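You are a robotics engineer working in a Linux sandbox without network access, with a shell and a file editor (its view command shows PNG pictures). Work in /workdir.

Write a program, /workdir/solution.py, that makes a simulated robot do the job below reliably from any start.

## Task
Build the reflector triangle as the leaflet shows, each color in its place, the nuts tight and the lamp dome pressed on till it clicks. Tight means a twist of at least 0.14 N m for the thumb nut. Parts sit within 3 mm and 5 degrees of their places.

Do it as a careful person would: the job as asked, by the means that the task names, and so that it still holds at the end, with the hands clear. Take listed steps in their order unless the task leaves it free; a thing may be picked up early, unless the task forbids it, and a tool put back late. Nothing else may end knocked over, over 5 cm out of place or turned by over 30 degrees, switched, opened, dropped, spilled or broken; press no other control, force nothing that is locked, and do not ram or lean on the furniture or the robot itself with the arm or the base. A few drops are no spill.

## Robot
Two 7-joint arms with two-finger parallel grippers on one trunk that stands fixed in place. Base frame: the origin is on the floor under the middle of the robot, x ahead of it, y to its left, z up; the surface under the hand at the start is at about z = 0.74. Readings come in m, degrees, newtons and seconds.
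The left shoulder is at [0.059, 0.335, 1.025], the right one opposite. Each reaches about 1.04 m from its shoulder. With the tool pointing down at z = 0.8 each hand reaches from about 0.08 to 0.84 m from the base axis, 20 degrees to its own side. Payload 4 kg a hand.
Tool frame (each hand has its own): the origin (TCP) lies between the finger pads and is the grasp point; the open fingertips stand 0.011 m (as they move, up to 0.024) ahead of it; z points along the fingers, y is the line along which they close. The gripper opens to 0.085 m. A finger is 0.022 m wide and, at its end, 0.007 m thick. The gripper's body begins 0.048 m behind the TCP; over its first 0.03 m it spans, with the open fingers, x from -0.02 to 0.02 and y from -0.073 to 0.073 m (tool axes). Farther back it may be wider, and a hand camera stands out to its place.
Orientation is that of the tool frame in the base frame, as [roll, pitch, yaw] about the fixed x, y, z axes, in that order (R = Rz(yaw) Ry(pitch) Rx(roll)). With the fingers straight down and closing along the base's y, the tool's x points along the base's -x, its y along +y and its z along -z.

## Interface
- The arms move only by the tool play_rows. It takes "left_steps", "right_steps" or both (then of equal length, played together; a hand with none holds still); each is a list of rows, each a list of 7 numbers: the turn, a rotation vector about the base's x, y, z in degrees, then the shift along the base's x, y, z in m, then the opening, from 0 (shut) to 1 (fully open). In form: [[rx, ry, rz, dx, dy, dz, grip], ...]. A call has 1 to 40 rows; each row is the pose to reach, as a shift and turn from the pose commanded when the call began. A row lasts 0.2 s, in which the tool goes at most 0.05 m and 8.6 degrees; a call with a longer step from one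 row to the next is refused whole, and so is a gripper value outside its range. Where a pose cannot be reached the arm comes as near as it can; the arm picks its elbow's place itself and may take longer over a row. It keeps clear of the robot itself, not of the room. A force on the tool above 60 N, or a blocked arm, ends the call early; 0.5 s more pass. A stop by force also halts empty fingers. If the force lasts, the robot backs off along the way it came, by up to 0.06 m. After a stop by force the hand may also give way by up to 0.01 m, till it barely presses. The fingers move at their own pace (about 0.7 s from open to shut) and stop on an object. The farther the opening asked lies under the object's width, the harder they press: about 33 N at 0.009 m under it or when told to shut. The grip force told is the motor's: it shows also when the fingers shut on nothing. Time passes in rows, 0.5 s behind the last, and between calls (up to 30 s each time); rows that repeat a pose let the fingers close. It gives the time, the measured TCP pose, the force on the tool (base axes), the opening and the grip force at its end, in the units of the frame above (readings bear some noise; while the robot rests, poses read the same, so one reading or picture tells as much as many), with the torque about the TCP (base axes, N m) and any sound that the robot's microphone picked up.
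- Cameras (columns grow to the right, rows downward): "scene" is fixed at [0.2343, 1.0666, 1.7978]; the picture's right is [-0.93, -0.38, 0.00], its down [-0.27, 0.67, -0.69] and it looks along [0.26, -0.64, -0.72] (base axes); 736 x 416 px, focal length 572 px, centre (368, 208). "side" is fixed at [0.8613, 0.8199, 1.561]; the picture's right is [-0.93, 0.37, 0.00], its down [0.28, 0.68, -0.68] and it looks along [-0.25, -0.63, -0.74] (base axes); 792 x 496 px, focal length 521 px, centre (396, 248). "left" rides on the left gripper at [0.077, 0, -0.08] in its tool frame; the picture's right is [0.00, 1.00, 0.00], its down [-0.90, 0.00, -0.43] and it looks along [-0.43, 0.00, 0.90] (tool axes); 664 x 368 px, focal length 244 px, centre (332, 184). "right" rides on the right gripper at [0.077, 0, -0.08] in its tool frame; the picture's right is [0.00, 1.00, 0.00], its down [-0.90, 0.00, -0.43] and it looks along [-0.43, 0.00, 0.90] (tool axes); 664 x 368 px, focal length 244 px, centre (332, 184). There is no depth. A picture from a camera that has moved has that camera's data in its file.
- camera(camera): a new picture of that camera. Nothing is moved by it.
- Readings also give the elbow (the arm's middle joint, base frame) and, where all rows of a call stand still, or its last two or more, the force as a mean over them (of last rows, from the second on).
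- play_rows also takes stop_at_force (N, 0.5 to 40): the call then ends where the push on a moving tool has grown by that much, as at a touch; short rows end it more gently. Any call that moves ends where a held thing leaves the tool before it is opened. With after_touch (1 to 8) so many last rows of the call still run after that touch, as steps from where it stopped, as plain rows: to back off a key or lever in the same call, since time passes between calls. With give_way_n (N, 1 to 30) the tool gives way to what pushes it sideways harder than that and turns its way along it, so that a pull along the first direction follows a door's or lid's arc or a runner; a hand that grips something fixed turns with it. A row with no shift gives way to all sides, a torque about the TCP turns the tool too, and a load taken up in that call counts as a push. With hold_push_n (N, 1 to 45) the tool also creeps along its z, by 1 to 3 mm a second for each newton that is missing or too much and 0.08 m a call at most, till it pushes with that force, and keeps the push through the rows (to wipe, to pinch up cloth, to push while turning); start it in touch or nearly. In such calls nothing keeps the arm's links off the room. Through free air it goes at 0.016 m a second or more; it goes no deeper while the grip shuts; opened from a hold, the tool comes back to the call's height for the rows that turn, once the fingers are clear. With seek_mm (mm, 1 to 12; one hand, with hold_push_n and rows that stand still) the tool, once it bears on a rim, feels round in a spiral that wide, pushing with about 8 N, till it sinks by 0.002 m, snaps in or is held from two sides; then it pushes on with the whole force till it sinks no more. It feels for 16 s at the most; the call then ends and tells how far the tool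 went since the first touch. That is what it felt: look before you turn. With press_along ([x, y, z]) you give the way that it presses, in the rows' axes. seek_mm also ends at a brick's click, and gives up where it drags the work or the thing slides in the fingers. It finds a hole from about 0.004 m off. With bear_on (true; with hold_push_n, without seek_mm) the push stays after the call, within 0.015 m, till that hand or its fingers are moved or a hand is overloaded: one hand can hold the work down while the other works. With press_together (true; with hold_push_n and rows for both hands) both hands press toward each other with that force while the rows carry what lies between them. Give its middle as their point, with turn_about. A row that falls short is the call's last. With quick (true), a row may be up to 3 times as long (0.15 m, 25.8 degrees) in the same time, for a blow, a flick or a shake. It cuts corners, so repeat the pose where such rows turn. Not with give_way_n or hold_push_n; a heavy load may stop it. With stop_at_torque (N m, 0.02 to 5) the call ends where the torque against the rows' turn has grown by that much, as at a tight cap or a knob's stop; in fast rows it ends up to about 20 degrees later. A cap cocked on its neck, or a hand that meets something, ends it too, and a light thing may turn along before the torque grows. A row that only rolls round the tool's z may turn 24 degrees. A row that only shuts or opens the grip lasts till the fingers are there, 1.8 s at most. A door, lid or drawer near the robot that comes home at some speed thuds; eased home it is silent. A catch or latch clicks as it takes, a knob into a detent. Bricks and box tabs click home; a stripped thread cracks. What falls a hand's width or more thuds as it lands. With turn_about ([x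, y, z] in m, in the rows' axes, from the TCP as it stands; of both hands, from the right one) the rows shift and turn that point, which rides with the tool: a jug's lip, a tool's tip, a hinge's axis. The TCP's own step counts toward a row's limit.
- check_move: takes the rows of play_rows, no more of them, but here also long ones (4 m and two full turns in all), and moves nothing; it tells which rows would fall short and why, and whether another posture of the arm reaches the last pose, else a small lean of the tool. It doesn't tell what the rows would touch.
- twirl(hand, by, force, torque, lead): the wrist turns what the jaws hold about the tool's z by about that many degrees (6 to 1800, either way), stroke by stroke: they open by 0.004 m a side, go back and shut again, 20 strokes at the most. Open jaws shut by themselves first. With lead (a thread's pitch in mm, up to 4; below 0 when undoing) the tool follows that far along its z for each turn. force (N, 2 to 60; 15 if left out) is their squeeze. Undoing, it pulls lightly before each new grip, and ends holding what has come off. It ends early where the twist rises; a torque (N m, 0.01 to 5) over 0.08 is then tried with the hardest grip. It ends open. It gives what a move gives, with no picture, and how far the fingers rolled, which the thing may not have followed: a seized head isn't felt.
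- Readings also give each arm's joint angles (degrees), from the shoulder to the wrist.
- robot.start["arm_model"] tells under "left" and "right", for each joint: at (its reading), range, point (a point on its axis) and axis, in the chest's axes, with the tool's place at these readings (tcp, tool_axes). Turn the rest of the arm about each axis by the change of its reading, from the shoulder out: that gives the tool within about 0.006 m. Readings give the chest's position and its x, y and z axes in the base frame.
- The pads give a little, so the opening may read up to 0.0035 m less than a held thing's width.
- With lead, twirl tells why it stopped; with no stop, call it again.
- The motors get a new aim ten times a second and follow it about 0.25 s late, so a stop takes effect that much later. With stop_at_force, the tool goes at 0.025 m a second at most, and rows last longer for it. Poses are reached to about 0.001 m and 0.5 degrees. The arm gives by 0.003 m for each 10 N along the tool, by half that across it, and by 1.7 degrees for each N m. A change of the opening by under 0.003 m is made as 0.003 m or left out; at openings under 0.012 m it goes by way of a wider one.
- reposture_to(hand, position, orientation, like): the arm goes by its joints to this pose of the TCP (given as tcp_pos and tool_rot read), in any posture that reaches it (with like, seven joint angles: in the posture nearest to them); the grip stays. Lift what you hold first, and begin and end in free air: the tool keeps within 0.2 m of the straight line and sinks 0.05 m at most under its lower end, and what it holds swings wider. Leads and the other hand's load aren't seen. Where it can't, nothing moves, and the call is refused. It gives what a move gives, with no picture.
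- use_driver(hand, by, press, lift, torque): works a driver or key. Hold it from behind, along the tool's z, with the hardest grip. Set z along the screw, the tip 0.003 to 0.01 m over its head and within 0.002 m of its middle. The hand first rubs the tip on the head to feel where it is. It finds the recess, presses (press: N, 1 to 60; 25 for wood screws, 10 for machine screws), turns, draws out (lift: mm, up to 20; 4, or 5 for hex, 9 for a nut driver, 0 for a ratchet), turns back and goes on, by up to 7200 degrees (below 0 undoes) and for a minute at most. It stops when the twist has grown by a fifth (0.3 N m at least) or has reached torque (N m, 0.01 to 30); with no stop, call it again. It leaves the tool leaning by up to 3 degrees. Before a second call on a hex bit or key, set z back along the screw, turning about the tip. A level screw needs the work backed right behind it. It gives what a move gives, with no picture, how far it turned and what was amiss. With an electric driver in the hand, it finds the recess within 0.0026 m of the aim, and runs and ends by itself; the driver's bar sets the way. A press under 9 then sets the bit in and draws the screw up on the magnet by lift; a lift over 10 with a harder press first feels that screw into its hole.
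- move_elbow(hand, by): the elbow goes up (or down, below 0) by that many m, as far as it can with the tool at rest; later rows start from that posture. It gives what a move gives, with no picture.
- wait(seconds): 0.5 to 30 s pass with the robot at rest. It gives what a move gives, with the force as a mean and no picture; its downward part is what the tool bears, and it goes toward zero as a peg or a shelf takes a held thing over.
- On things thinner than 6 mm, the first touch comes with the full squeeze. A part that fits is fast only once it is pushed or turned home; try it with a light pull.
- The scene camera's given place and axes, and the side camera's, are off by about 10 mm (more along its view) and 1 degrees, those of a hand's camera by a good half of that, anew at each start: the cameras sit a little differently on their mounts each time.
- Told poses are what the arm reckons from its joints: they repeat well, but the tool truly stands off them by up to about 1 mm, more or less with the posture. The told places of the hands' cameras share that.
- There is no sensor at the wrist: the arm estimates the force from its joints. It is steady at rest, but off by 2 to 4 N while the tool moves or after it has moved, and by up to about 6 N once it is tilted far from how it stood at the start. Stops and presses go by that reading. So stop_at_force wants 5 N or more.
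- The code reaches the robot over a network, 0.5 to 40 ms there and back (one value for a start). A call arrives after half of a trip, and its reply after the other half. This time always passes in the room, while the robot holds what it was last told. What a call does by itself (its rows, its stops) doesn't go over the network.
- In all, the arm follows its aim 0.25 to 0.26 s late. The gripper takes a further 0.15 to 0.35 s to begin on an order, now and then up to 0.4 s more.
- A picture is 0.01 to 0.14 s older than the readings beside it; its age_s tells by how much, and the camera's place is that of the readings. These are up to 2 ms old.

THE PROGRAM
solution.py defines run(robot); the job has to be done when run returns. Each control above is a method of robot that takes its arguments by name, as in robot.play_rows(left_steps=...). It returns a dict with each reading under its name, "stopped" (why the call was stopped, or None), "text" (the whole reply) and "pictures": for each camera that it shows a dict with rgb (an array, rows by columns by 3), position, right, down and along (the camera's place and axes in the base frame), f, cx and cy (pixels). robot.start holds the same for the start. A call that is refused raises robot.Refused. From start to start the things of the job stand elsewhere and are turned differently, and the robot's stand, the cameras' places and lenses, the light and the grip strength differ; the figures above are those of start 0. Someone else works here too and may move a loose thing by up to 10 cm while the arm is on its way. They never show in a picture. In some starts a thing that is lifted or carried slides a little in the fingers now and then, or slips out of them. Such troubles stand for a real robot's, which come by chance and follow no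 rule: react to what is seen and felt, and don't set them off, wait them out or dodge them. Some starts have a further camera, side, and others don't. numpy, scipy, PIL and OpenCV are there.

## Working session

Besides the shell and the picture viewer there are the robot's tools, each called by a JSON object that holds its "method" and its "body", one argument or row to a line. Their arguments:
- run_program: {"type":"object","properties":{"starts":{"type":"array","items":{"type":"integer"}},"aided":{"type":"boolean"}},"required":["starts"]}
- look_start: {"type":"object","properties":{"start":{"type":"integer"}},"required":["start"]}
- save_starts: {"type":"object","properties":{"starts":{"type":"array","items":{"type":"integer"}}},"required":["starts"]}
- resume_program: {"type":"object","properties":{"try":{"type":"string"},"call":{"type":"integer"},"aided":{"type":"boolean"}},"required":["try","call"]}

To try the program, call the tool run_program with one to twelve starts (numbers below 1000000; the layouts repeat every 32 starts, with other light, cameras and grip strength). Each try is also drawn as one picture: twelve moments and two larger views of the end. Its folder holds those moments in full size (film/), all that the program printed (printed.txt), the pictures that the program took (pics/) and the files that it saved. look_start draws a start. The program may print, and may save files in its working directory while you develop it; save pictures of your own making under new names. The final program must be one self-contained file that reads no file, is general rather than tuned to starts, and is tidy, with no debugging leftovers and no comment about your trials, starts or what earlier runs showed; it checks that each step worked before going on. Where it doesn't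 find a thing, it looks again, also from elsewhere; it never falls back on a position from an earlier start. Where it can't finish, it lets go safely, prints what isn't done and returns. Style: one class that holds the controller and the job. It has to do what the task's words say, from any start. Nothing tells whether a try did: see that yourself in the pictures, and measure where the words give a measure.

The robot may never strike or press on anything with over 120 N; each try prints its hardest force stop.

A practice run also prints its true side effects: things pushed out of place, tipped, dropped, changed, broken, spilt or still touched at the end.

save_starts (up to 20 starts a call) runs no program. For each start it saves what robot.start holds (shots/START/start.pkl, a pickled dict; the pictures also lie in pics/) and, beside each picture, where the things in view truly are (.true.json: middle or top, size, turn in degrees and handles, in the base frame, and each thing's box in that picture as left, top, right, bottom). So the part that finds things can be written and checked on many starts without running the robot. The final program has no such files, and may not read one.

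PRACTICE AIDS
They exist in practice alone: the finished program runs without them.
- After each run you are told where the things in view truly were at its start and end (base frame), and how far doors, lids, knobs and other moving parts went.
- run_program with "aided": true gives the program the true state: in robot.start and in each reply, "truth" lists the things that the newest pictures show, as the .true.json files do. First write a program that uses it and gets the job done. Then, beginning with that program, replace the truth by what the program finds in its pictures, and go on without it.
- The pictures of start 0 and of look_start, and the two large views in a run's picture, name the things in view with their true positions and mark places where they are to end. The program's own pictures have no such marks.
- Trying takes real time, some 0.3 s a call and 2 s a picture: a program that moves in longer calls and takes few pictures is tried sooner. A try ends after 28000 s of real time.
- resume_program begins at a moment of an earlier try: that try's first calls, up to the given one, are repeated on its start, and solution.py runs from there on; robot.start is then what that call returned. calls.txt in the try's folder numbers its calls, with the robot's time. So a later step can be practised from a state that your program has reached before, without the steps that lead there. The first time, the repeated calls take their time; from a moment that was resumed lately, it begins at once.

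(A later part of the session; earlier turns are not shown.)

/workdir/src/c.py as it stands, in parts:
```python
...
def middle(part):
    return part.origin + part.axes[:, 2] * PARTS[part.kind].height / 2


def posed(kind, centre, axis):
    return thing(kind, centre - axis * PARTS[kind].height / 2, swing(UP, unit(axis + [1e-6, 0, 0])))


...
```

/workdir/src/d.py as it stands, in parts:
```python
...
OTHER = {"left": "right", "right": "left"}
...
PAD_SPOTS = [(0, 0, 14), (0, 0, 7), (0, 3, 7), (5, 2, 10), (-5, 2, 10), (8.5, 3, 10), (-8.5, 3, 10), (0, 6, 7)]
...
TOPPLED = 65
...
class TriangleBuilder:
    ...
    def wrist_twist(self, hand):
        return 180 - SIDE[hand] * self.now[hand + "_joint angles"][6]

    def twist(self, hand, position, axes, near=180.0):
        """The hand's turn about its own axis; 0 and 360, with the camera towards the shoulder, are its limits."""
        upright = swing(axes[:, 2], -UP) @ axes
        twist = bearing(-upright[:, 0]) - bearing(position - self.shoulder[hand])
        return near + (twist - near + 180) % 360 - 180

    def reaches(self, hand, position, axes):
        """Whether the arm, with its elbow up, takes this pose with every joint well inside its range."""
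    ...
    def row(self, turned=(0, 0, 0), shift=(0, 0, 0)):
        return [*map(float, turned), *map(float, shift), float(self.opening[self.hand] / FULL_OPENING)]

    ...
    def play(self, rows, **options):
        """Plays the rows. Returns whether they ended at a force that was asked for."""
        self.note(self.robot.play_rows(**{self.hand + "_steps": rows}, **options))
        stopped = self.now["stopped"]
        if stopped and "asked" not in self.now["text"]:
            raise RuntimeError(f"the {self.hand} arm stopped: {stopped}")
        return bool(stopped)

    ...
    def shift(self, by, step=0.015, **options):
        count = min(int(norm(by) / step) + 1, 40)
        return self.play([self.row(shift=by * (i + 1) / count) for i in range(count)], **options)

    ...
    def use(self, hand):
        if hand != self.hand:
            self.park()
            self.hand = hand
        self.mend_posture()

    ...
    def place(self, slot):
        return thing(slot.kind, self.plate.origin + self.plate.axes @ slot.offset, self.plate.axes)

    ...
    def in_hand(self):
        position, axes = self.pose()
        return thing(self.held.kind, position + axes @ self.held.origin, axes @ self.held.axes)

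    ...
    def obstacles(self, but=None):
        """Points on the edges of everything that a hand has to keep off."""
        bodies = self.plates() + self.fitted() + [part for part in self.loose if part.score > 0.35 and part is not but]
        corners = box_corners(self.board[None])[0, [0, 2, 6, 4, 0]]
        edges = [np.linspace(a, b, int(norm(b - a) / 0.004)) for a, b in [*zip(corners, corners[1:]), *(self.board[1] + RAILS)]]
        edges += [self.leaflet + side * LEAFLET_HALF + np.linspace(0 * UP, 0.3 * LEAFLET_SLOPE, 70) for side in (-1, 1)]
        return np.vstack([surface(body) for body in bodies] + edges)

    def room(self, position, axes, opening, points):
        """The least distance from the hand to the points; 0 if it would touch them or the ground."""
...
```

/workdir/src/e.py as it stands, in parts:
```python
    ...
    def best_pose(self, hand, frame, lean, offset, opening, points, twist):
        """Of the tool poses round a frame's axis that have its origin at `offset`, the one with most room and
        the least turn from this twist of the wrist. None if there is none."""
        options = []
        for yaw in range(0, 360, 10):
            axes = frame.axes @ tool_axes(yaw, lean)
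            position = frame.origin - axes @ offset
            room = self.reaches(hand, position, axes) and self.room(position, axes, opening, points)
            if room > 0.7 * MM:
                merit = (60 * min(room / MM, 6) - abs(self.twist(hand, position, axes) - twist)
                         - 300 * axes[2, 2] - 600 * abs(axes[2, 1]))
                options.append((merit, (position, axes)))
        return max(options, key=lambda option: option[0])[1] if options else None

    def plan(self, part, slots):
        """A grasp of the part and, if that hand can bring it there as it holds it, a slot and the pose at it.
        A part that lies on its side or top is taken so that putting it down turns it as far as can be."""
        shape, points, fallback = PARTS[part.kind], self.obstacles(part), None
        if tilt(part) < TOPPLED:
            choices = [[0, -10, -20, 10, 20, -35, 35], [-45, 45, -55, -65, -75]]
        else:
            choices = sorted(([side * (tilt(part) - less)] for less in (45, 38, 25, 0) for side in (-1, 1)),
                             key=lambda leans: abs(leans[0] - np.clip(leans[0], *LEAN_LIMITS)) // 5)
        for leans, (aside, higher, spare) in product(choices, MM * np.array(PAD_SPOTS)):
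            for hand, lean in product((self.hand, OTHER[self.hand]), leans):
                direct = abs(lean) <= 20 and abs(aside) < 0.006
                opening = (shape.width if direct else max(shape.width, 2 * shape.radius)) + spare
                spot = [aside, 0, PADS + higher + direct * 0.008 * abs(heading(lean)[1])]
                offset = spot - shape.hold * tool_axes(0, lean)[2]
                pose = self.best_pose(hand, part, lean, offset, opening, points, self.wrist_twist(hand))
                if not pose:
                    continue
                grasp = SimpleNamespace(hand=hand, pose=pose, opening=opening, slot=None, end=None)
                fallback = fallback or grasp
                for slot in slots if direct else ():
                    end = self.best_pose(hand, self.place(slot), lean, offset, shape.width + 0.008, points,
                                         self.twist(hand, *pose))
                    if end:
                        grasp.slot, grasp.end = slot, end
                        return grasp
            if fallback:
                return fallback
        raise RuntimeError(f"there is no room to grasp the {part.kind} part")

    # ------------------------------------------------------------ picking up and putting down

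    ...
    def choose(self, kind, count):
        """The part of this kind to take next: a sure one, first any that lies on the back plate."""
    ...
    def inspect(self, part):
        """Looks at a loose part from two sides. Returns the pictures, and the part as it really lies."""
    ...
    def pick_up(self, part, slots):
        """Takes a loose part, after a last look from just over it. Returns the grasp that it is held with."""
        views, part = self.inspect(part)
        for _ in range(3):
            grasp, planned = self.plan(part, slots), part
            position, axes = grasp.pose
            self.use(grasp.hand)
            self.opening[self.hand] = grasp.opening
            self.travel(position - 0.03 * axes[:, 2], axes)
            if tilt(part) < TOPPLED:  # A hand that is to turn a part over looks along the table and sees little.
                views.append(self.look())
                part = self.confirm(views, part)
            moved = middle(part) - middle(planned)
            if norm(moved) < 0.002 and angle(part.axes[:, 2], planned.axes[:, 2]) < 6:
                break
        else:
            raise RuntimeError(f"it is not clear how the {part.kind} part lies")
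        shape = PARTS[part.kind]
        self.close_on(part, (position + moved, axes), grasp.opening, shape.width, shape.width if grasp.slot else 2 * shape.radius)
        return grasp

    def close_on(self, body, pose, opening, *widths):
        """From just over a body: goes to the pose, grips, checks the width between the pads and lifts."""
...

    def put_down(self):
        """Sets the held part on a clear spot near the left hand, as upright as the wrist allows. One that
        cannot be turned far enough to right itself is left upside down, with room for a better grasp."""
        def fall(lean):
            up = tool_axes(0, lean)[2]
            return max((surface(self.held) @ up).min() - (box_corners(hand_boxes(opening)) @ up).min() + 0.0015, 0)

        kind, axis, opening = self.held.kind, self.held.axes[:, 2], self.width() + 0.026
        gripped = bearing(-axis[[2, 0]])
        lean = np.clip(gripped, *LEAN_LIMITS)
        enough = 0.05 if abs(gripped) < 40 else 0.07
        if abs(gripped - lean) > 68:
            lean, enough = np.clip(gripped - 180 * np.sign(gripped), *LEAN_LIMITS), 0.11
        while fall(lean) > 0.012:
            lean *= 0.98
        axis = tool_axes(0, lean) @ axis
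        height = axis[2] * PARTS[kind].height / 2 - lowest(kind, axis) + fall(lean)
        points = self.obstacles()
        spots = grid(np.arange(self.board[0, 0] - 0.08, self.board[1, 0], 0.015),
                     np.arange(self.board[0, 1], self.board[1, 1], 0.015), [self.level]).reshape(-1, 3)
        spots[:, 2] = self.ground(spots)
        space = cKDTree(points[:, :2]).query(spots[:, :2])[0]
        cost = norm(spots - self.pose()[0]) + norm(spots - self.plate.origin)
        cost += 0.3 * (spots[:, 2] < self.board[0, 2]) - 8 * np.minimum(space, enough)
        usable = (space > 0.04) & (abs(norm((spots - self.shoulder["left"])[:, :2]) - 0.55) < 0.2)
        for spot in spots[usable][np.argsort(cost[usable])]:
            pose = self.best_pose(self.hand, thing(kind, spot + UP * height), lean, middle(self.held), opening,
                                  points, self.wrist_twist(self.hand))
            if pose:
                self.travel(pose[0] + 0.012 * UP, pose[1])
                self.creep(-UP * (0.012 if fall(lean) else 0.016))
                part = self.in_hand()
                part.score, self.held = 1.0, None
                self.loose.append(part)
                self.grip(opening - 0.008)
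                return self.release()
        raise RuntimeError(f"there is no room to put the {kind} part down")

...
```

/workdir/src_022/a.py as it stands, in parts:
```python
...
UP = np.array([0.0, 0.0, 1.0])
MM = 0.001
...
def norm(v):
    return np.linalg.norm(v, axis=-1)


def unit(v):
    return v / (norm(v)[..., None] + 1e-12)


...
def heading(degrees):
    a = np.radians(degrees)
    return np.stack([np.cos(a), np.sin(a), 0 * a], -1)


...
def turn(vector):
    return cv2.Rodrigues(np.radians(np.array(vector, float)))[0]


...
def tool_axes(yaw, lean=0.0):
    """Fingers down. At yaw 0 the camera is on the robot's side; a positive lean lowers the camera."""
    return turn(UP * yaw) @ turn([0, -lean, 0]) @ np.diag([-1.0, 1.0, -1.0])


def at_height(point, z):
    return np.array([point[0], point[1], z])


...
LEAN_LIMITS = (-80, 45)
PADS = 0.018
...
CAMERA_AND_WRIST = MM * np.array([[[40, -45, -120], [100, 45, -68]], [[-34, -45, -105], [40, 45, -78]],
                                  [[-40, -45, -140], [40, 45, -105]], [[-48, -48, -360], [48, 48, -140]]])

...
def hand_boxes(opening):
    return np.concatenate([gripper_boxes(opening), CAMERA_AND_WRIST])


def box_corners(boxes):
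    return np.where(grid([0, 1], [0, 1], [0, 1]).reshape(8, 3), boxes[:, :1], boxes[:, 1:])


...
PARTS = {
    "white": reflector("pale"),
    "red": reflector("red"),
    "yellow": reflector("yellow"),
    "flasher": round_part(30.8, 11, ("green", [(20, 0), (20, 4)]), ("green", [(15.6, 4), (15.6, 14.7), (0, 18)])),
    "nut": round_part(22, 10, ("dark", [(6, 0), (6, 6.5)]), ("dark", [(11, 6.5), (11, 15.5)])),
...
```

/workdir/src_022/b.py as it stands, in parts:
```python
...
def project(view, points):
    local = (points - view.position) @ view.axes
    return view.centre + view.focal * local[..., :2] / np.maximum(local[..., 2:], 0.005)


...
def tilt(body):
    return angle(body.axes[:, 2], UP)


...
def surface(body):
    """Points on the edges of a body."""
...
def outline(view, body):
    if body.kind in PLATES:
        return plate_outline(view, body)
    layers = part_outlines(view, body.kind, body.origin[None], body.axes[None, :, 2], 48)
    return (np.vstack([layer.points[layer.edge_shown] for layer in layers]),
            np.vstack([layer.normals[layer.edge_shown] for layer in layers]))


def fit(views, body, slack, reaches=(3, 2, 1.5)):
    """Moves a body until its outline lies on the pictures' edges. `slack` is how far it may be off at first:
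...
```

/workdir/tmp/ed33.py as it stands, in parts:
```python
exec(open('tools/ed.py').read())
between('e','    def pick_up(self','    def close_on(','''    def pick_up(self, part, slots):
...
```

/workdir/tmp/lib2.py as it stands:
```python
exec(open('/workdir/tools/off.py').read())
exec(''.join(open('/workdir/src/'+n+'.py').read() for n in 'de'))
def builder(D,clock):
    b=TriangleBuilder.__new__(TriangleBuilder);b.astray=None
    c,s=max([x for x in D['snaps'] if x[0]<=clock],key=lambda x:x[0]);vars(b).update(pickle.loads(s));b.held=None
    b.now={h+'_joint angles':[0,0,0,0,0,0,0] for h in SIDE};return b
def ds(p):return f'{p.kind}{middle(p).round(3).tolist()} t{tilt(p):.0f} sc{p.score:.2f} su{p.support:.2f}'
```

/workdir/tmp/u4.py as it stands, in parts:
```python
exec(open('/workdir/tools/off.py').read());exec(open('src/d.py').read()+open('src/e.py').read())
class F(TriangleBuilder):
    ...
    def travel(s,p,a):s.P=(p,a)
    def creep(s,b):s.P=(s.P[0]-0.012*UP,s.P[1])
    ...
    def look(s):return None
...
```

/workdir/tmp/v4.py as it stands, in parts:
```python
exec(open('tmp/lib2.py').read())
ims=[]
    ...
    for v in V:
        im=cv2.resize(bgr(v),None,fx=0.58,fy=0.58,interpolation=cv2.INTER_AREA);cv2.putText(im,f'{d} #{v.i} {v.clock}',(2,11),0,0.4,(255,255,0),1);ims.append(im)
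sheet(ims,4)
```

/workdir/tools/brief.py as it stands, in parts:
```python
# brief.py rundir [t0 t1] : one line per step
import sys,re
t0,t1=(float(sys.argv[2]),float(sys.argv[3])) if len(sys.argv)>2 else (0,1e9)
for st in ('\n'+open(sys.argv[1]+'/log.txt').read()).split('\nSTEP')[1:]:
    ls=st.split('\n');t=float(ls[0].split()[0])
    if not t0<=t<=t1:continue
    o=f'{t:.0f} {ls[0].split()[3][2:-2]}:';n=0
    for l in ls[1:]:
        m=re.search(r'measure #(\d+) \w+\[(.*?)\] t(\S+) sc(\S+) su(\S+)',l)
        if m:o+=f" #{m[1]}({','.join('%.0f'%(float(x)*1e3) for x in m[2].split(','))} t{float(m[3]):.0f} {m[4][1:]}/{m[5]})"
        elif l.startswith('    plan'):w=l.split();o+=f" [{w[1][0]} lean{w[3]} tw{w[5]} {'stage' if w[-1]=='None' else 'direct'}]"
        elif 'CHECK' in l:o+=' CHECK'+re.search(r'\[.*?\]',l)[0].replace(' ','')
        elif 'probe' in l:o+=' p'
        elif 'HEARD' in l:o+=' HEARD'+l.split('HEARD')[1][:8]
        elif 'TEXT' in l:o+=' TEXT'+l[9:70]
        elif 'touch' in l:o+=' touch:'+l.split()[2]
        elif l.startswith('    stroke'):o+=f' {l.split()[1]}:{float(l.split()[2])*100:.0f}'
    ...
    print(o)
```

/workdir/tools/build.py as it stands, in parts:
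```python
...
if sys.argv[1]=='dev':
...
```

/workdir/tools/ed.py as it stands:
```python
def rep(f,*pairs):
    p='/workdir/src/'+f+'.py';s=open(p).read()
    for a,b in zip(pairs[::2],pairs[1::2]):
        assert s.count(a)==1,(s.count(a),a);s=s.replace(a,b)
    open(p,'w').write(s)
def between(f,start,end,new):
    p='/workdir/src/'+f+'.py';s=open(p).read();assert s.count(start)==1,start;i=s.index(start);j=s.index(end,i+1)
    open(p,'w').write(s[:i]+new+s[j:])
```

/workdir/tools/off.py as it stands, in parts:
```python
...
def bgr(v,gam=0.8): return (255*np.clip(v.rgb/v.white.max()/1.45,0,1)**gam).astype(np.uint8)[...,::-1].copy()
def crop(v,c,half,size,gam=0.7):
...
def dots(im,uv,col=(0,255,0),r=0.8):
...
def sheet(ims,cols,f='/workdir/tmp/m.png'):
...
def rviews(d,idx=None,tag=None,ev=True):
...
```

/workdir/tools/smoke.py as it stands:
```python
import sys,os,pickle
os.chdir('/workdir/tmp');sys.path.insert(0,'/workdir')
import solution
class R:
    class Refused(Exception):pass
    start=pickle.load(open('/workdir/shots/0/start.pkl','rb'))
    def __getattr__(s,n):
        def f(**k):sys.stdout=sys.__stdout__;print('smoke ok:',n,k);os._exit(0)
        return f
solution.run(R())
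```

```bash
cd /workdir && cat tmp/hook1.py; ls runs/024_start178/film | head -20; for s in 179 184; do echo == $s; python3 tools/brief.py runs/024_start$s | grep " nut" | head -12 | cut -c1-230; done
```

```text
def HOOK(b):
    b.slots.sort(key=lambda s:s.kind!='nut')
    for s in b.slots[:3]:s.fast=True
    old=b.fit_part;done=set()
    def fp(kind):
        n=sum(s.kind==kind and not s.filled for s in b.slots)
        if kind!='white' or n in done:return old(kind)
        done.add(n);print('INVERT')
        views,part=b.inspect(b.choose(kind,n))
        for hand in (b.hand,OTHER[b.hand]):
            pose=b.best_pose(hand,part,45,np.array([.005,0,.021])-.0105*tool_axes(0,45)[2],.045,b.obstacles(part),180)
            if pose:break
        else:return
        b.use(hand);b.opening[hand]=.045;b.travel(pose[0]-.03*pose[1][:,2],pose[1]);b.close_on(part,pose,.045,.028,.036)
        b.held.origin=b.held.origin+b.held.axes[:,2]*.018;b.held.axes=b.held.axes@turn([180,0,0]);b.put_down()
    b.fit_part=fp
00_0s.png
01_52s.png
02_121s.png
03_195s.png
04_312s.png
05_482s.png
06_760s.png
07_938s.png
08_1158s.png
09_1425s.png
10_1756s.png
11_2105s.png
== 179
777 nut: #128(701,-98,749 t0 .99/1.00) [l lean20 tw194 direct] #129(701,-98,749 t0 .96/1.00) TEXTDROP nut 13 17 ! nut.
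809 nut: #133(627,219,764 t0 .26/0.69) !e is no room to grasp the nut part.
831 nut: #137(737,-85,749 t0 .95/1.00) [r lean10 tw260 direct] #138(738,-84,749 t0 .96/1.00) TEXTDROP nut 7 13 ! nut.
868 nut: #142(640,106,749 t0 .87/1.00) [l lean0 tw132 direct] #143(640,106,749 t0 .86/0.99) CHECK[-0.4,0.1,0.1] p
905 nut: #147(761,-11,749 t0 .96/1.00) [l lean20 tw136 direct] #148(762,-11,749 t0 .95/1.00) CHECK[-0.1,-0.7,-0.5] p p
938 nut: #152(627,212,775 t0 .37/0.56) [l lean0 tw82 direct] #153(627,219,778 t45 .36/0.57) [l lean10 tw103 direct] #154(631,213,793 t180 .36/0.61) [r lean135 tw326 stage] !fingers did not close on the nut part.
978 nut: #158(626,211,797 t180 .38/0.65) [l lean135 tw104 stage] !fingers did not close on the nut part.
1010 nut: SURVEY #172(608,260,769 t0 .80/1.00) ! nut part is fitted already.
1083 nut: #176(634,217,778 t180 .31/0.55) !nut part is not where it was seen.
1102 nut: SURVEY #190(607,261,769 t0 .93/1.00) ! nut part is fitted already.
1173 nut: SURVEY #204(608,261,768 t0 .86/1.00) ! nut part is fitted already.
1248 nut: #208(634,214,767 t0 .29/0.61) !nut part is not where it was seen.
== 184
554 nut: #100(727,-56,749 t0 .00/1.00) [l lean20 tw160 direct] #101(727,-56,749 t0 .98/1.00) CHECK[1.0,0.8,0.6] p
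580 nut: #105(626,-81,749 t0 .98/1.00) [l lean0 tw66 direct] #106(626,-81,749 t0 .97/1.00) TEXTDROP nut 4 10 ! nut.
606 nut: #110(580,47,749 t0 .96/1.00) [l lean0 tw129 direct] #111(580,47,749 t0 .93/1.00) TEXTDROP nut 0 5 ! nut.
634 nut: #115(782,-76,750 t88 .75/0.92) !e is no room to grasp the nut part.
657 nut: #119(782,-76,751 t91 .66/0.85) !e is no room to grasp the nut part.
677 nut: #123(563,53,749 t0 .73/0.85) [l lean0 tw149 direct] #124(563,53,749 t0 .62/0.78) TEXTDROP nut 0 5 ! nut.
713 nut: #128(569,71,768 t47 .54/0.92) [l lean20 tw9 direct] #129(570,71,768 t52 .60/0.90) TEXTDROP nut 7 11 ! nut.
748 nut: #133(782,-76,751 t94 .69/0.82) !e is no room to grasp the nut part.
771 nut: #137(782,-76,750 t91 .69/0.86) !e is no room to grasp the nut part.
791 nut: #141(563,139,775 t89 .45/0.82) [l lean64 tw196 stage] !fingers did not close on the nut part.
824 nut: #145(564,137,775 t90 .47/0.80) [l lean65 tw197 stage] !fingers did not close on the nut part.
856 nut: #149(782,-76,750 t90 .78/0.91) !e is no room to grasp the nut part.
```

```bash
cd /workdir; cat > tmp/v5.py <<'EOF'
exec(open('tmp/lib2.py').read())
ims=[]
for d,idx in (('179',(133,152,158)),('184',(115,141,145))):
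    V,D=rviews('runs/024_start'+d,[j for i in idx for j in (i-1,i)],ev=False)
    for a,b in zip(V[::2],V[1::2]):
        p=b.fits[-1][2]
        for v in (a,b):
            c=middle(p);im,m=crop(v,project(v,c[None])[0],0.04*244/norm(v.position-c),240,0.55);dots(im,m(project(v,outline(v,p)[0])),r=0.6);cv2.putText(im,f'{d} #{v.i}',(2,11),0,0.4,(255,255,0),1);ims.append(im)
sheet(ims,6)
EOF
python3 tmp/v5.py
```

```text
(no output)
```

View /workdir/tmp/m.png

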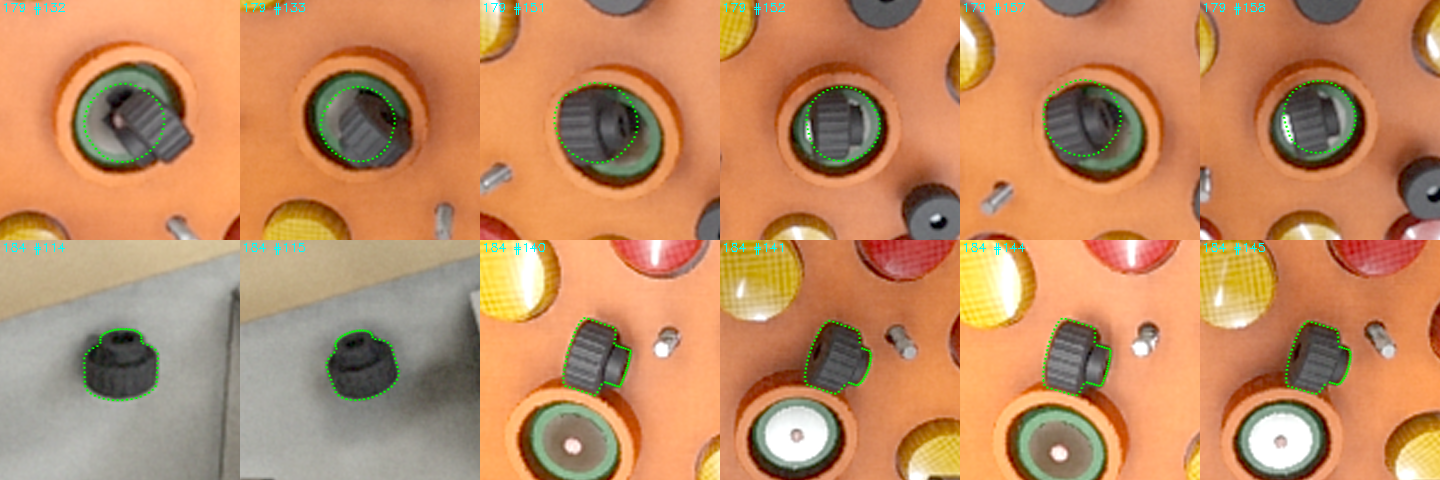

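```bash
cd /workdir
cat > tmp/ed34.py <<'EOF'
exec(open('tools/ed.py').read())
rep('e','''            room = self.reaches(hand, position, axes) and self.room(position, axes, opening, points)
''','''            room = self.reaches(hand, position, axes) and min(self.room(position, axes, width, points)
                                                              for width in (opening, opening - 0.012))
''')
between('e','    def plan(self','    # ------------------------------------------------------------ picking up','''    def grasp_for(self, part, slots, points):
        """A grasp of the part and, if that hand can bring it there as it holds it, a slot and the pose at it.
        A part that lies on its side or top is taken so that putting it down turns it as far as can be."""
        shape, fallback = PARTS[part.kind], None
        if tilt(part) < TOPPLED:
            choices = [[0, -10, -20, 10, 20, -35, 35], [-45, 45, -55, -65, -75]]
        else:
            choices = sorted(([side * (tilt(part) - less)] for less in (45, 38, 25, 0, -20, -40) for side in (-1, 1)),
                             key=lambda leans: abs(leans[0] - np.clip(leans[0], *LEAN_LIMITS)) // 5)
        for leans, (aside, higher, spare) in product(choices, MM * np.array(PAD_SPOTS)):
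            for hand, lean in product((self.hand, OTHER[self.hand]), leans):
                direct = abs(lean) <= 20 and abs(aside) < 0.006
                opening = (shape.width if direct else max(shape.width, 2 * shape.radius)) + spare
                spot = [aside, 0, PADS + higher + direct * 0.008 * abs(heading(lean)[1])]
                offset = spot - shape.hold * tool_axes(0, lean)[2]
                pose = self.best_pose(hand, part, lean, offset, opening, points, self.wrist_twist(hand))
                if not pose:
                    continue
                grasp = SimpleNamespace(hand=hand, pose=pose, opening=opening, slot=None, end=None)
                fallback = fallback or grasp
                for slot in slots if direct else ():
                    end = self.best_pose(hand, self.place(slot), lean, offset, shape.width + 0.008, points,
                                         self.twist(hand, *pose))
                    if end:
                        grasp.slot, grasp.end = slot, end
                        return grasp
            if fallback:
                break
        return fallback

    def plan(self, part, slots):
        """The grasp to use. A part that is hemmed in is taken from above, whichever way there is room."""
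        points = self.obstacles(part)
        grasp = self.grasp_for(part, slots, points) or self.grasp_for(posed(part.kind, middle(part), UP), [], points)
        if not grasp:
            raise RuntimeError(f"there is no room to grasp the {part.kind} part")
        return grasp

''')
rep('e','''        self.close_on(part, (position + moved, axes), grasp.opening, shape.width, shape.width if grasp.slot else 2 * shape.radius)
''','''        widths = [shape.width] if grasp.slot else [shape.height, shape.width, 2 * shape.radius]
        self.close_on(part, (position + moved, axes), grasp.opening, *widths)
''')
rep('e','''                self.creep(-UP * (0.012 if fall(lean) else 0.016))
''','''                if abs(lean) > 50:  # The force reading of a hand that leans this far is too unsure to feel with.
                    self.shift(pose[0] + MM * UP - self.pose()[0], 0.003)
                else:
                    self.creep(-UP * (0.012 if fall(lean) else 0.016))
''')
EOF
python3 tmp/ed34.py
cat > tmp/hook4.py <<'EOF'
def HOOK(b):
    import inspect as I,sys
    b.slots.sort(key=lambda s:s.kind!='dome')
    for s in b.slots:s.fast=True
    n=[0];og=b.grip
    def grip(o):
        if sys._getframe(1).f_code.co_name=='put_down':print('    TEXT down',b.pose()[0].round(4),b.now[b.hand+'_ft_force'],b.now[b.hand+'_torque'])
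        og(o)
    b.grip=grip
    def fp(kind):
        n[0]+=1
        if n[0]>12:b.failures=99;raise RuntimeError('enough')
        views,part=b.inspect(b.choose(kind,1))
        if tilt(part)>65:
            b.pick_up(part,[]);return b.put_down()
        for hand in (b.hand,OTHER[b.hand]):
            pose=b.best_pose(hand,part,45,np.array([.005,0,.02])-.008*tool_axes(0,45)[2],.06,b.obstacles(part),180)
            if pose:break
        else:raise RuntimeError('cannot invert')
        b.use(hand);b.opening[hand]=.06;b.travel(pose[0]-.03*pose[1][:,2],pose[1]);b.close_on(part,pose,.06,.0488)
        b.held.origin=b.held.origin+b.held.axes[:,2]*.018;b.held.axes=b.held.axes@turn([180,0,0]);b.put_down()
    b.fit_part=fp
EOF
HOOK=tmp/hook4.py CAP=1200 python3 tools/build.py dev none 30 && python3 -u tools/smoke.py 2>&1 | tail -1 | cut -c1-60; (timeout 500 python3 -u tmp/u4.py 1 | grep -c '!!!' )
```

```text
smoke ok: reposture_to {'hand': 'left', 'position': [0.47866
2
```

```bash
cd /workdir && timeout 280 python3 -u tmp/u4.py 1 | grep '!!!' & cd /workdir && sed "s#open('src/d.py').read()+open('src/e.py').read()#open('src_022/d.py').read()+open('src_022/e.py').read()#" tmp/u4.py > tmp/u4old.py && timeout 280 python3 -u tmp/u4old.py 1 | grep '!!!' | sed 's/^/OLD /'; wait
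```

```text
81 dome m0 t22 [0.77 0.31] l lean -35 spot [ 0. 18.] !!!there is no room to put the dome part down 1.7s
98 red m0 t22 [ 0.83 -0.12] r lean -35 spot [ 5. 20.] !!!there is no room to put the red part down 1.6s
```

{"method": "run_program", "body": {
  "starts": [178,180,182],
  "aided": true
}}

```text
start 178: the program ran to its end; ended at 390 s after 282 calls; force stops 0; side effects: none; picture: runs/025_start178/film.png
truly, at the start (base frame, m): back plate middle [0.656, 0.17, 0.764], turned -90.0 degrees; white round reflector middle [0.622, -0.069, 0.758], turned -90.0 degrees; red round reflector middle [0.552, -0.002, 0.758], turned -90.0 degrees; yellow round reflector middle [0.805, -0.246, 0.756], turned -99.0 degrees; red round reflector middle [0.489, -0.245, 0.755], turned -122.0 degrees; white round reflector middle [0.491, -0.172, 0.756], turned -167.0 degrees; red round reflector middle [0.68, -0.159, 0.758], turned -179.0 degrees; yellow round reflector middle [0.552, -0.069, 0.758], turned -90.0 degrees; red round reflector middle [0.622, -0.002, 0.758], turned -90.0 degrees; white round reflector middle [0.692, -0.002, 0.758], turned -90.0 degrees; red round reflector middle [0.552, -0.136, 0.758], turned -90.0 degrees; yellow round reflector middle [0.622, -0.136, 0.758], turned -90.0 degrees; red round reflector middle [0.713, -0.23, 0.758], turned -17.0 degrees; flasher unit middle [0.762, 0.305, 0.758], turned -90.0 degrees; orange face plate middle [0.656, 0.44, 0.765], turned -90.0 degrees; thumb nut middle [0.671, -0.054, 0.757], turned -180.0 degrees
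truly, at the end (base frame, m): back plate middle [0.656, 0.17, 0.764], turned -90.0 degrees; white round reflector middle [0.622, -0.069, 0.758], turned -90.0 degrees; red round reflector middle [0.552, -0.002, 0.758], turned -90.0 degrees; yellow round reflector middle [0.805, -0.246, 0.756], turned -99.0 degrees; red round reflector middle [0.489, -0.245, 0.755], turned -122.0 degrees; white round reflector middle [0.491, -0.172, 0.756], turned -167.0 degrees; red round reflector middle [0.68, -0.159, 0.758], turned -179.0 degrees; yellow round reflector middle [0.552, -0.069, 0.758], turned -90.0 degrees; red round reflector middle [0.622, -0.002, 0.758], turned -90.0 degrees; white round reflector middle [0.692, -0.002, 0.758], turned -90.0 degrees; red round reflector middle [0.552, -0.136, 0.758], turned -90.0 degrees; yellow round reflector middle [0.622, -0.136, 0.758], turned -90.0 degrees; red round reflector middle [0.713, -0.23, 0.758], turned -17.0 degrees; flasher unit middle [0.762, 0.305, 0.758], turned -90.0 degrees; orange face plate middle [0.656, 0.44, 0.765], turned -90.0 degrees; thumb nut middle [0.671, -0.054, 0.757], turned -180.0 degrees
filled 0 fast 4 clock 390.1 real 497 ['125s cannot invert', '143s cannot invert', '159s cannot invert', '177s cannot invert', '194s cannot invert', '211s cannot invert', '229s cannot invert', '246s cannot invert', '264s cannot invert', '283s cannot invert', '372s enough']

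start 180: the program ran to its end; ended at 460 s after 320 calls; force stops 0; side effects: none; picture: runs/025_start180/film.png
truly, at the start (base frame, m): back plate middle [0.656, 0.17, 0.764], turned -90.0 degrees; white round reflector middle [0.657, -0.066, 0.758], turned 98.0 degrees; red round reflector middle [0.552, -0.002, 0.758], turned -90.0 degrees; yellow round reflector middle [0.692, -0.136, 0.758], turned -90.0 degrees; red round reflector middle [0.575, -0.208, 0.758], turned -114.0 degrees; white round reflector middle [0.603, -0.295, 0.749], turned -53.0 degrees; red round reflector middle [0.724, -0.235, 0.758], turned 32.0 degrees; yellow round reflector middle [0.552, -0.069, 0.758], turned -90.0 degrees; red round reflector middle [0.622, -0.002, 0.758], turned -90.0 degrees; white round reflector middle [0.692, -0.002, 0.758], turned -90.0 degrees; red round reflector middle [0.552, -0.136, 0.758], turned -90.0 degrees; yellow round reflector middle [0.636, -0.124, 0.758], turned 19.0 degrees; red round reflector middle [0.749, -0.165, 0.758], turned 18.0 degrees; flasher unit middle [0.762, 0.305, 0.758], turned -90.0 degrees; orange face plate middle [0.656, 0.44, 0.765], turned -90.0 degrees; thumb nut middle [0.739, -0.051, 0.757], turned 9.0 degrees
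truly, at the end (base frame, m): back plate middle [0.656, 0.17, 0.764], turned -90.0 degrees; white round reflector middle [0.657, -0.066, 0.758], turned 98.0 degrees; red round reflector middle [0.552, -0.002, 0.758], turned -90.0 degrees; yellow round reflector middle [0.692, -0.136, 0.758], turned -90.0 degrees; red round reflector middle [0.575, -0.208, 0.758], turned -114.0 degrees; white round reflector middle [0.603, -0.295, 0.749], turned -53.0 degrees; red round reflector middle [0.724, -0.235, 0.758], turned 32.0 degrees; yellow round reflector middle [0.552, -0.069, 0.758], turned -90.0 degrees; red round reflector middle [0.622, -0.002, 0.758], turned -90.0 degrees; white round reflector middle [0.692, -0.002, 0.758], turned -90.0 degrees; red round reflector middle [0.552, -0.136, 0.758], turned -90.0 degrees; yellow round reflector middle [0.636, -0.124, 0.758], turned 19.0 degrees; red round reflector middle [0.749, -0.165, 0.758], turned 18.0 degrees; flasher unit middle [0.762, 0.305, 0.758], turned -90.0 degrees; orange face plate middle [0.656, 0.44, 0.765], turned -90.0 degrees; thumb nut middle [0.739, -0.051, 0.757], turned 9.0 degrees
filled 0 fast 4 clock 460.3 real 583 ['163s the dome part is not where it was seen', '218s the dome part is not where it was seen', '271s the dome part is not where it was seen', '325s the dome part is not where it was seen', '378s the dome part is not where it was seen', '434s the dome part is not where it was seen', '445s enough']

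start 182: the program ran to its end; ended at 503 s after 328 calls; force stops 0; side effects: none; picture: runs/025_start182/film.png
truly, at the start (base frame, m): back plate middle [0.606, 0.27, 0.764], turned -90.0 degrees; white round reflector middle [0.586, 0.025, 0.758], turned -49.0 degrees; red round reflector middle [0.502, 0.098, 0.758], turned -90.0 degrees; yellow round reflector middle [0.786, -0.131, 0.749], turned -107.0 degrees; red round reflector middle [0.568, -0.237, 0.749], turned -62.0 degrees; white round reflector middle [0.533, -0.139, 0.758], turned -13.0 degrees; red round reflector middle [0.693, -0.003, 0.758], turned -93.0 degrees; yellow round reflector middle [0.502, 0.031, 0.758], turned -90.0 degrees; red round reflector middle [0.572, 0.098, 0.758], turned -90.0 degrees; white round reflector middle [0.642, 0.098, 0.758], turned -90.0 degrees; red round reflector middle [0.502, -0.036, 0.758], turned -90.0 degrees; yellow round reflector middle [0.572, -0.036, 0.758], turned -90.0 degrees; red round reflector middle [0.681, -0.127, 0.758], turned -160.0 degrees; flasher unit middle [0.712, 0.405, 0.758], turned -90.0 degrees; orange face plate middle [0.606, 0.54, 0.765], turned -90.0 degrees; thumb nut middle [0.751, 0.06, 0.757], turned 7.0 degrees
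truly, at the end (base frame, m): back plate middle [0.606, 0.27, 0.764], turned -90.0 degrees; white round reflector middle [0.586, 0.025, 0.758], turned -49.0 degrees; red round reflector middle [0.502, 0.098, 0.758], turned -90.0 degrees; yellow round reflector middle [0.786, -0.131, 0.749], turned -107.0 degrees; red round reflector middle [0.568, -0.237, 0.749], turned -62.0 degrees; white round reflector middle [0.533, -0.139, 0.758], turned -13.0 degrees; red round reflector middle [0.693, -0.003, 0.758], turned -93.0 degrees; yellow round reflector middle [0.502, 0.031, 0.758], turned -90.0 degrees; red round reflector middle [0.572, 0.098, 0.758], turned -90.0 degrees; white round reflector middle [0.642, 0.098, 0.758], turned -90.0 degrees; red round reflector middle [0.502, -0.036, 0.758], turned -90.0 degrees; yellow round reflector middle [0.572, -0.036, 0.758], turned -90.0 degrees; red round reflector middle [0.681, -0.127, 0.758], turned -160.0 degrees; flasher unit middle [0.712, 0.405, 0.758], turned -90.0 degrees; orange face plate middle [0.606, 0.54, 0.765], turned -90.0 degrees; thumb nut middle [0.751, 0.06, 0.757], turned 7.0 degrees
filled 0 fast 4 clock 503.0 real 645 ['250s the dome part is not where it was seen', '447s the dome part is not where it was seen', '488s enough']
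```

```bash
cd /workdir; for s in 180 182; do echo == $s; python3 tools/brief.py runs/025_start$s | grep " dome" | tail -n +4 | head -11 | cut -c1-200; done
```

```text
== 180
103 dome: #25(765,45,750 t0 .87/0.92) TEXTdown [ 0.4084 -0.0852  0.7736] [-0.1, -5.2, 17.8] [1.22, 0.61
149 dome: #27(388,-88,763 t61 0.30/0.51) !dome part is not where it was seen.
174 dome: #31(408,-72,762 t180 .57/0.85) #33(408,-72,762 t180 .58/0.83) [l lean135 tw121 stage] TEXTdown [0.4086 0.0878 0.7739] [3.2, 4.5, 15.1] [-1.4, 0.69, 0.0
210 dome: #35(422,122,763 t0 0.60/0.19) !dome part is not where it was seen.
228 dome: #39(429,164,763 t180 .73/0.76) #41(428,165,762 t180 .70/0.82) [l lean135 tw106 stage] TEXTdown [0.4085 0.0882 0.7738] [3.2, 6.2, 17.0] [-1.53, 0.68, 0.
263 dome: #43(413,142,789 t97 0.57/0.35) !dome part is not where it was seen.
281 dome: #47(427,160,763 t180 .78/0.80) #49(427,160,763 t180 .78/0.86) [l lean135 tw117 stage] TEXTdown [0.4085 0.0869 0.7733] [0.2, 5.6, 17.2] [-1.59, 0.72, -0
316 dome: #51(405,134,836 t93 0.63/0.15) !dome part is not where it was seen.
335 dome: #55(436,162,762 t180 .76/0.85) #57(436,161,763 t180 .83/0.79) [l lean135 tw116 stage] TEXTdown [0.4084 0.0869 0.774 ] [1.5, 5.7, 17.8] [-1.66, 0.83, -0
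371 dome: #59(419,132,760 t62 0.61/0.26) !dome part is not where it was seen.
388 dome: #63(425,160,763 t180 .80/0.79) #65(425,160,749 t0 .78/0.80) [l lean0 tw146 stage] #66(425,159,762 t180 .79/0.78) [l lean135 tw117 stage] TEXTdown [0.4085 0.0867 0.7743] [4.1, 4.0, 13.2] [-1.
== 182
103 dome: #25(716,145,749 t0 .77/0.82) TEXTdown [0.6826 0.6428 0.7761] [-4.2, -0.5, 6.4] [0.26, 0.35, 0.
139 dome: #27(681,643,771 t180 .70/0.83) #29(681,643,771 t180 .71/0.79) [l lean135 tw273 stage] TEXTdown [0.6816 0.6428 0.7775] [-1.0, 1.1, 3.0] [0.16, 0.04, 0.0
177 dome: #31(680,644,749 t0 .80/0.85) TEXTdown [0.6825 0.644  0.7769] [-3.3, -0.6, 6.0] [0.33, 0.17, 0.
208 dome: #33(682,645,771 t180 .70/0.78) #35(680,643,776 t180 .67/0.76) [l lean135 tw273 stage] TEXTdown [0.6941 0.6393 0.7772] [-2.8, -0.5, 3.2] [0.41, 0.2, 0.0
243 dome: #37(733,626,773 t114 0.39/0.47) !dome part is not where it was seen.
260 dome: #41(748,600,775 t159 .73/0.82) #43(752,594,770 t139 .77/0.85) [l lean94 tw287 stage] TEXTdown [0.6844 0.6404 0.7769] [-2.9, -1.3, 8.0] [0.65, 0.56, 0.
302 dome: #45(685,642,749 t0 .81/0.85) TEXTdown [0.6822 0.6425 0.7766] [-3.7, -0.5, 5.3] [0.39, 0.25, 0.
335 dome: #47(685,640,771 t180 .75/0.80) #49(685,641,771 t180 .73/0.72) [l lean135 tw283 stage] TEXTdown [0.6818 0.6426 0.777 ] [-2.2, 0.7, 3.8] [0.14, 0.17, 0.1
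374 dome: #51(685,647,749 t0 .82/0.88) TEXTdown [0.6824 0.6421 0.7769] [-4.1, -0.8, 4.9] [0.14, 0.16, 0.
407 dome: #53(683,640,758 t0 .78/0.83) TEXTdown [0.6824 0.6433 0.7768] [-3.9, -1.5, 6.6] [0.41, 0.26, 0.
439 dome: #55(692,633,829 t132 0.52/0.52) !dome part is not where it was seen.
```

```bash
cd /workdir; python3 tools/brief.py runs/024_start168 100 620 | cut -c1-220; awk '/^STEP 38[0-9]/,/^STEP 44[0-9]/' runs/024_start168/log.txt | cut -c1-170 | head -20
```

```text
105 white: #25(642,49,749 t0 .74/0.91) [l lean0 tw56 direct] #26(642,48,749 t0 .76/0.91) TEXTDROP white 10 13 ! white.
152 white: #30(606,-25,749 t0 .74/0.95) [l lean0 tw53 direct] #31(606,-26,749 t0 .72/0.89) TEXTDROP white 5 16 ! white.
190 white: #35(411,-119,740 t0 .61/0.93) [l lean0 tw92 direct] #36(412,-120,740 t0 .55/0.92) CHECK[-0.1,0.7,-0.9] p
223 white: #40(562,114,791 t113 0.26/0.42) !white part is not where it was seen.
243 white: #44(635,103,749 t0 .74/0.93) [l lean0 tw52 direct] #45(636,103,749 t0 .72/0.90) CHECK[0.7,0.1,-0.7] p p
276 white: #49(776,262,774 t96 .15/0.57) !white part is not where it was seen.
295 white: #53(468,371,766 t180 .34/0.72) [l lean135 tw175 stage] touch:put_down
328 white: #55(382,72,740 t0 .67/0.95) [l lean0 tw259 direct] #56(382,72,740 t0 .64/0.92) CHECK[0.6,-0.4,-0.4] p
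359 red: #60(501,48,749 t0 .82/0.84) [l lean0 tw223 direct] #61(500,48,749 t0 .85/0.83) TEXTDROP red 6 10 ! red.
391 red: #65(543,240,773 t180 .70/0.76) [l lean135 tw220 stage] touch:put_down
422 red: #67(393,128,819 t130 0.38/0.22) !red part is not where it was seen.
442 red: #71(571,48,749 t0 .81/0.81) [l lean0 tw219 direct] #72(570,48,749 t0 .80/0.82) CHECK[0.3,-0.5,-0.3] p
471 red: #76(501,-85,749 t0 .81/0.85) [l lean0 tw194 direct] #77(501,-85,749 t0 .80/0.84) CHECK[0.0,0.3,-0.1] p
499 red: #81(529,-180,749 t0 .63/0.77) [l lean0 tw158 direct] #82(529,-180,749 t0 .58/0.79) CHECK[-0.1,-0.2,-0.6] p
531 red: #86(653,-159,749 t0 .62/0.72) [l lean10 tw180 direct] #87(653,-159,749 t0 .65/0.77) CHECK[0.0,0.3,-0.2] p
560 red: #91(410,127,758 t180 .17/0.69) !red part is not where it was seen.
576 red: #95(411,127,757 t180 .16/0.77) [l lean135 tw82 stage] touch:put_down
608 red: #97(402,126,821 t135 0.36/0.25) !red part is not where it was seen.
```

```bash
cd /workdir && cat > tmp/v4.py <<'EOF'
exec(open('tmp/lib2.py').read())
ims=[]
for a in sys.argv[1:]:
    d,idx=a.split(':');V,D=rviews('runs/'+d,[int(i) for i in idx.split(',')],ev=False)
    for v in V:
        im=cv2.resize(bgr(v),None,fx=0.58,fy=0.58,interpolation=cv2.INTER_AREA);cv2.putText(im,f'{d[-3:]} #{v.i} {v.clock}',(2,11),0,0.4,(255,255,0),1);ims.append(im)
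sheet(ims,4)
EOF
python3 tmp/v4.py 024_start168:66,67,68,91,95,96,97,98
```

```text
(no output)
```

View /workdir/tmp/m.png

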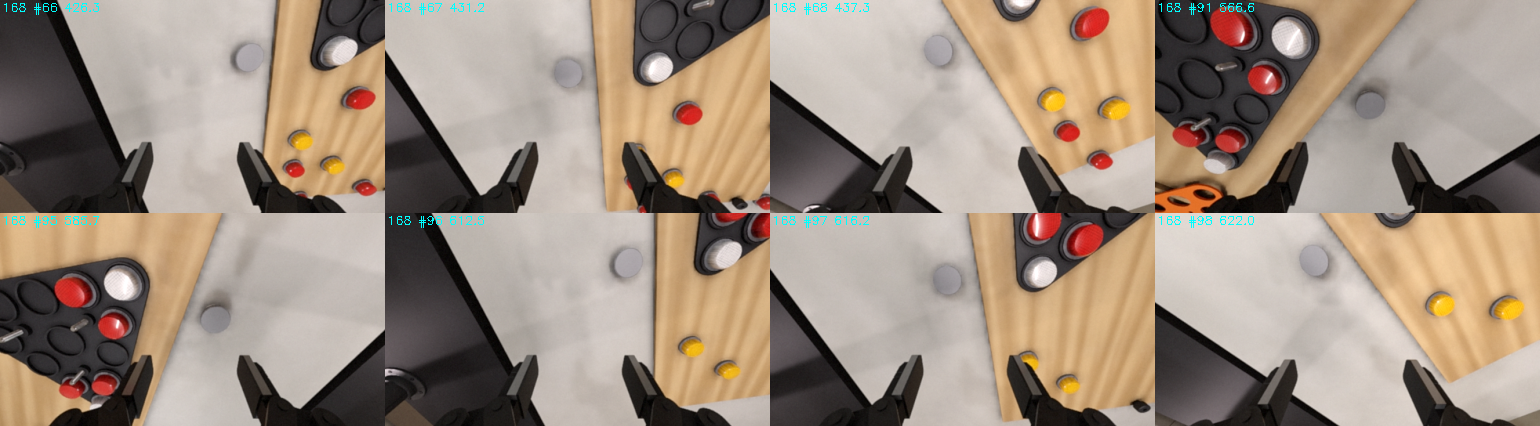

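```bash
cd /workdir && python3 tools/brief.py runs/024_start168 620 830 | cut -c1-200; grep -n "HEARD\|TEXT" runs/024_start168/log.txt | cut -c1-120; python3 tmp/v4.py 024_start168:107,108,109,110
```

```text
626 red: #101(787,-200,740 t0 .75/0.93) [r lean20 tw169 direct] #102(786,-200,740 t0 .67/0.89) CHECK[1.2,-0.0,0.3] p
669 red: #106(408,135,757 t180 .14/0.69) !red part is not where it was seen.
692 red: #110(407,135,758 t180 .26/0.69) [l lean135 tw81 stage] touch:put_down
723 red: #112(400,104,818 t180 0.48/0.20) !red part is not where it was seen.
741 red: SURVEY #126(782,295,758 t159 .03/0.44) !red part is not where it was seen.
822 red: SURVEY #140(777,260,765 t132 .06/0.37) !red part is not where it was seen.
64:    TEXT DROP white 10 13
78:    TEXT DROP white 5 16
166:    TEXT DROP red 6 10
```

View /workdir/tmp/m.png

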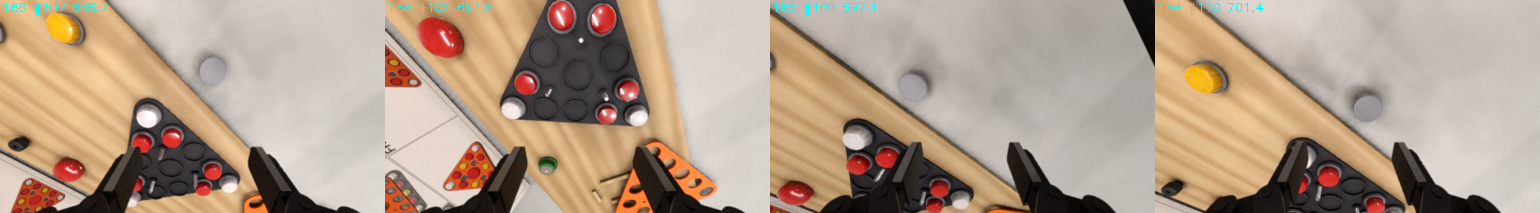

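```bash
cd /workdir
cat > tmp/ed35.py <<'EOF'
exec(open('tools/ed.py').read())
rep('a','''[[-40, -45, -140], [40, 45, -105]]''','''[[-57, -45, -140], [40, 45, -105]]''')
rep('e','''                if abs(lean) > 50:  # The force reading of a hand that leans this far is too unsure to feel with.
                    self.shift(pose[0] + MM * UP - self.pose()[0], 0.003)
                else:
                    self.creep(-UP * (0.012 if fall(lean) else 0.016))
''','''                self.creep(-UP * (0.012 if fall(lean) else 0.016))
''','(box_corners(hand_boxes(opening)) @ up)','(box_corners(hand_boxes(self.width())) @ up)','while fall(lean) > 0.012:','while fall(lean) > 0.027:')
EOF
python3 tmp/ed35.py
python3 - <<'EOF'
s=open('src/e.py').read();i=s.index('    def put_down');j=s.index('    # ------',i)
import textwrap
pd=textwrap.dedent(s[i:j]).replace('def put_down(self):','def put_down_v(self,V):')
pd=pd.replace("    axis = tool_axes(0, lean) @ axis\n","    if V==1:lean=-90\n    if V==3:lean=gripped+97\n    axis = tool_axes(0, lean) @ axis\n")
pd=pd.replace("""            part = self.in_hand()
""","""            part = self.in_hand();v=self.look();f=fit([v],part,(3,3,3,10,10,10),(5,3,2,1.5))
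            print(f'    TEXT V{V} t{tilt(part):.0f} seen {tilt(f):.0f}/{f.support:.2f} fall {1e3*(surface(part)[:,2].min()-spot[2]):.0f} w{self.width()}')
            if V==2:
                back=-unit(at_height(self.pose()[1][:,2],0));self.opening[self.hand]=opening-0.008
                try:self.play([self.row(shift=back*0.012*(i+1)) for i in range(4)])
                except RuntimeError:pass
                part.origin=part.origin+0.012*back
""")
open('tmp/hook5.py','w').write(pd+'''
def HOOK(b):
    import os
    k=int(abs(b.now['left_tcp_pos'][0])*1e4+b.now['pictures']['scene']['rgb'].sum()%9973)
    n=[0,k]
    def fp(kind):
        n[0]+=1;kind='dome' if b.now['clock']<560 else 'red';b.astray=kind
        if b.now['clock']>1150:b.failures=99;raise RuntimeError('enough')
        b.slots.sort(key=lambda s:s.kind!=kind)
        c=[p for p in b.loose if p.kind==kind and p.score>0.3 and tilt(p)>50] or [p for p in b.loose if p.kind==kind and p.score==1]
        part=max(c,key=lambda p:p.score) if c else b.choose(kind,6 if kind=='red' else 1)
        views,part=b.inspect(part);sh=PARTS[kind]
        if tilt(part)>65:
            g=b.plan(part,[]);b.use(g.hand);b.opening[b.hand]=g.opening;b.travel(g.pose[0]-.03*g.pose[1][:,2],g.pose[1]);b.close_on(part,g.pose,g.opening,sh.width,2*sh.radius)
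            if tilt(part)<170:return b.put_down()
            n[1]+=1;return put_down_v(b,[0,1,2,1,2][n[1]%5] if kind=='dome' else [0,1,2,3,1,2,3][n[1]%7])
        o=2*sh.radius+.011
        for hand in (b.hand,OTHER[b.hand]):
            pose=b.best_pose(hand,part,45,np.array([.005,0,.021])-(sh.hold+.001)*tool_axes(0,45)[2],o,b.obstacles(part),180)
            if pose:break
        else:
            b.pick_up(part,[]);return b.put_down()
        b.use(hand);b.opening[hand]=o;b.travel(pose[0]-.03*pose[1][:,2],pose[1]);b.close_on(part,pose,o,sh.width,2*sh.radius)
        b.held.origin=b.held.origin+b.held.axes[:,2]*.018;b.held.axes=b.held.axes@turn([180,0,0]);b.put_down();print('    TEXT INV')
    b.fit_part=fp
''')
EOF
HOOK=tmp/hook5.py CAP=2400 python3 tools/build.py dev none 40 && python3 -u tools/smoke.py 2>&1 | tail -1 | cut -c1-60; (timeout 400 python3 -u tmp/u4.py 1 | grep '!!!' )
```

```text
smoke ok: reposture_to {'hand': 'left', 'position': [0.47866
```

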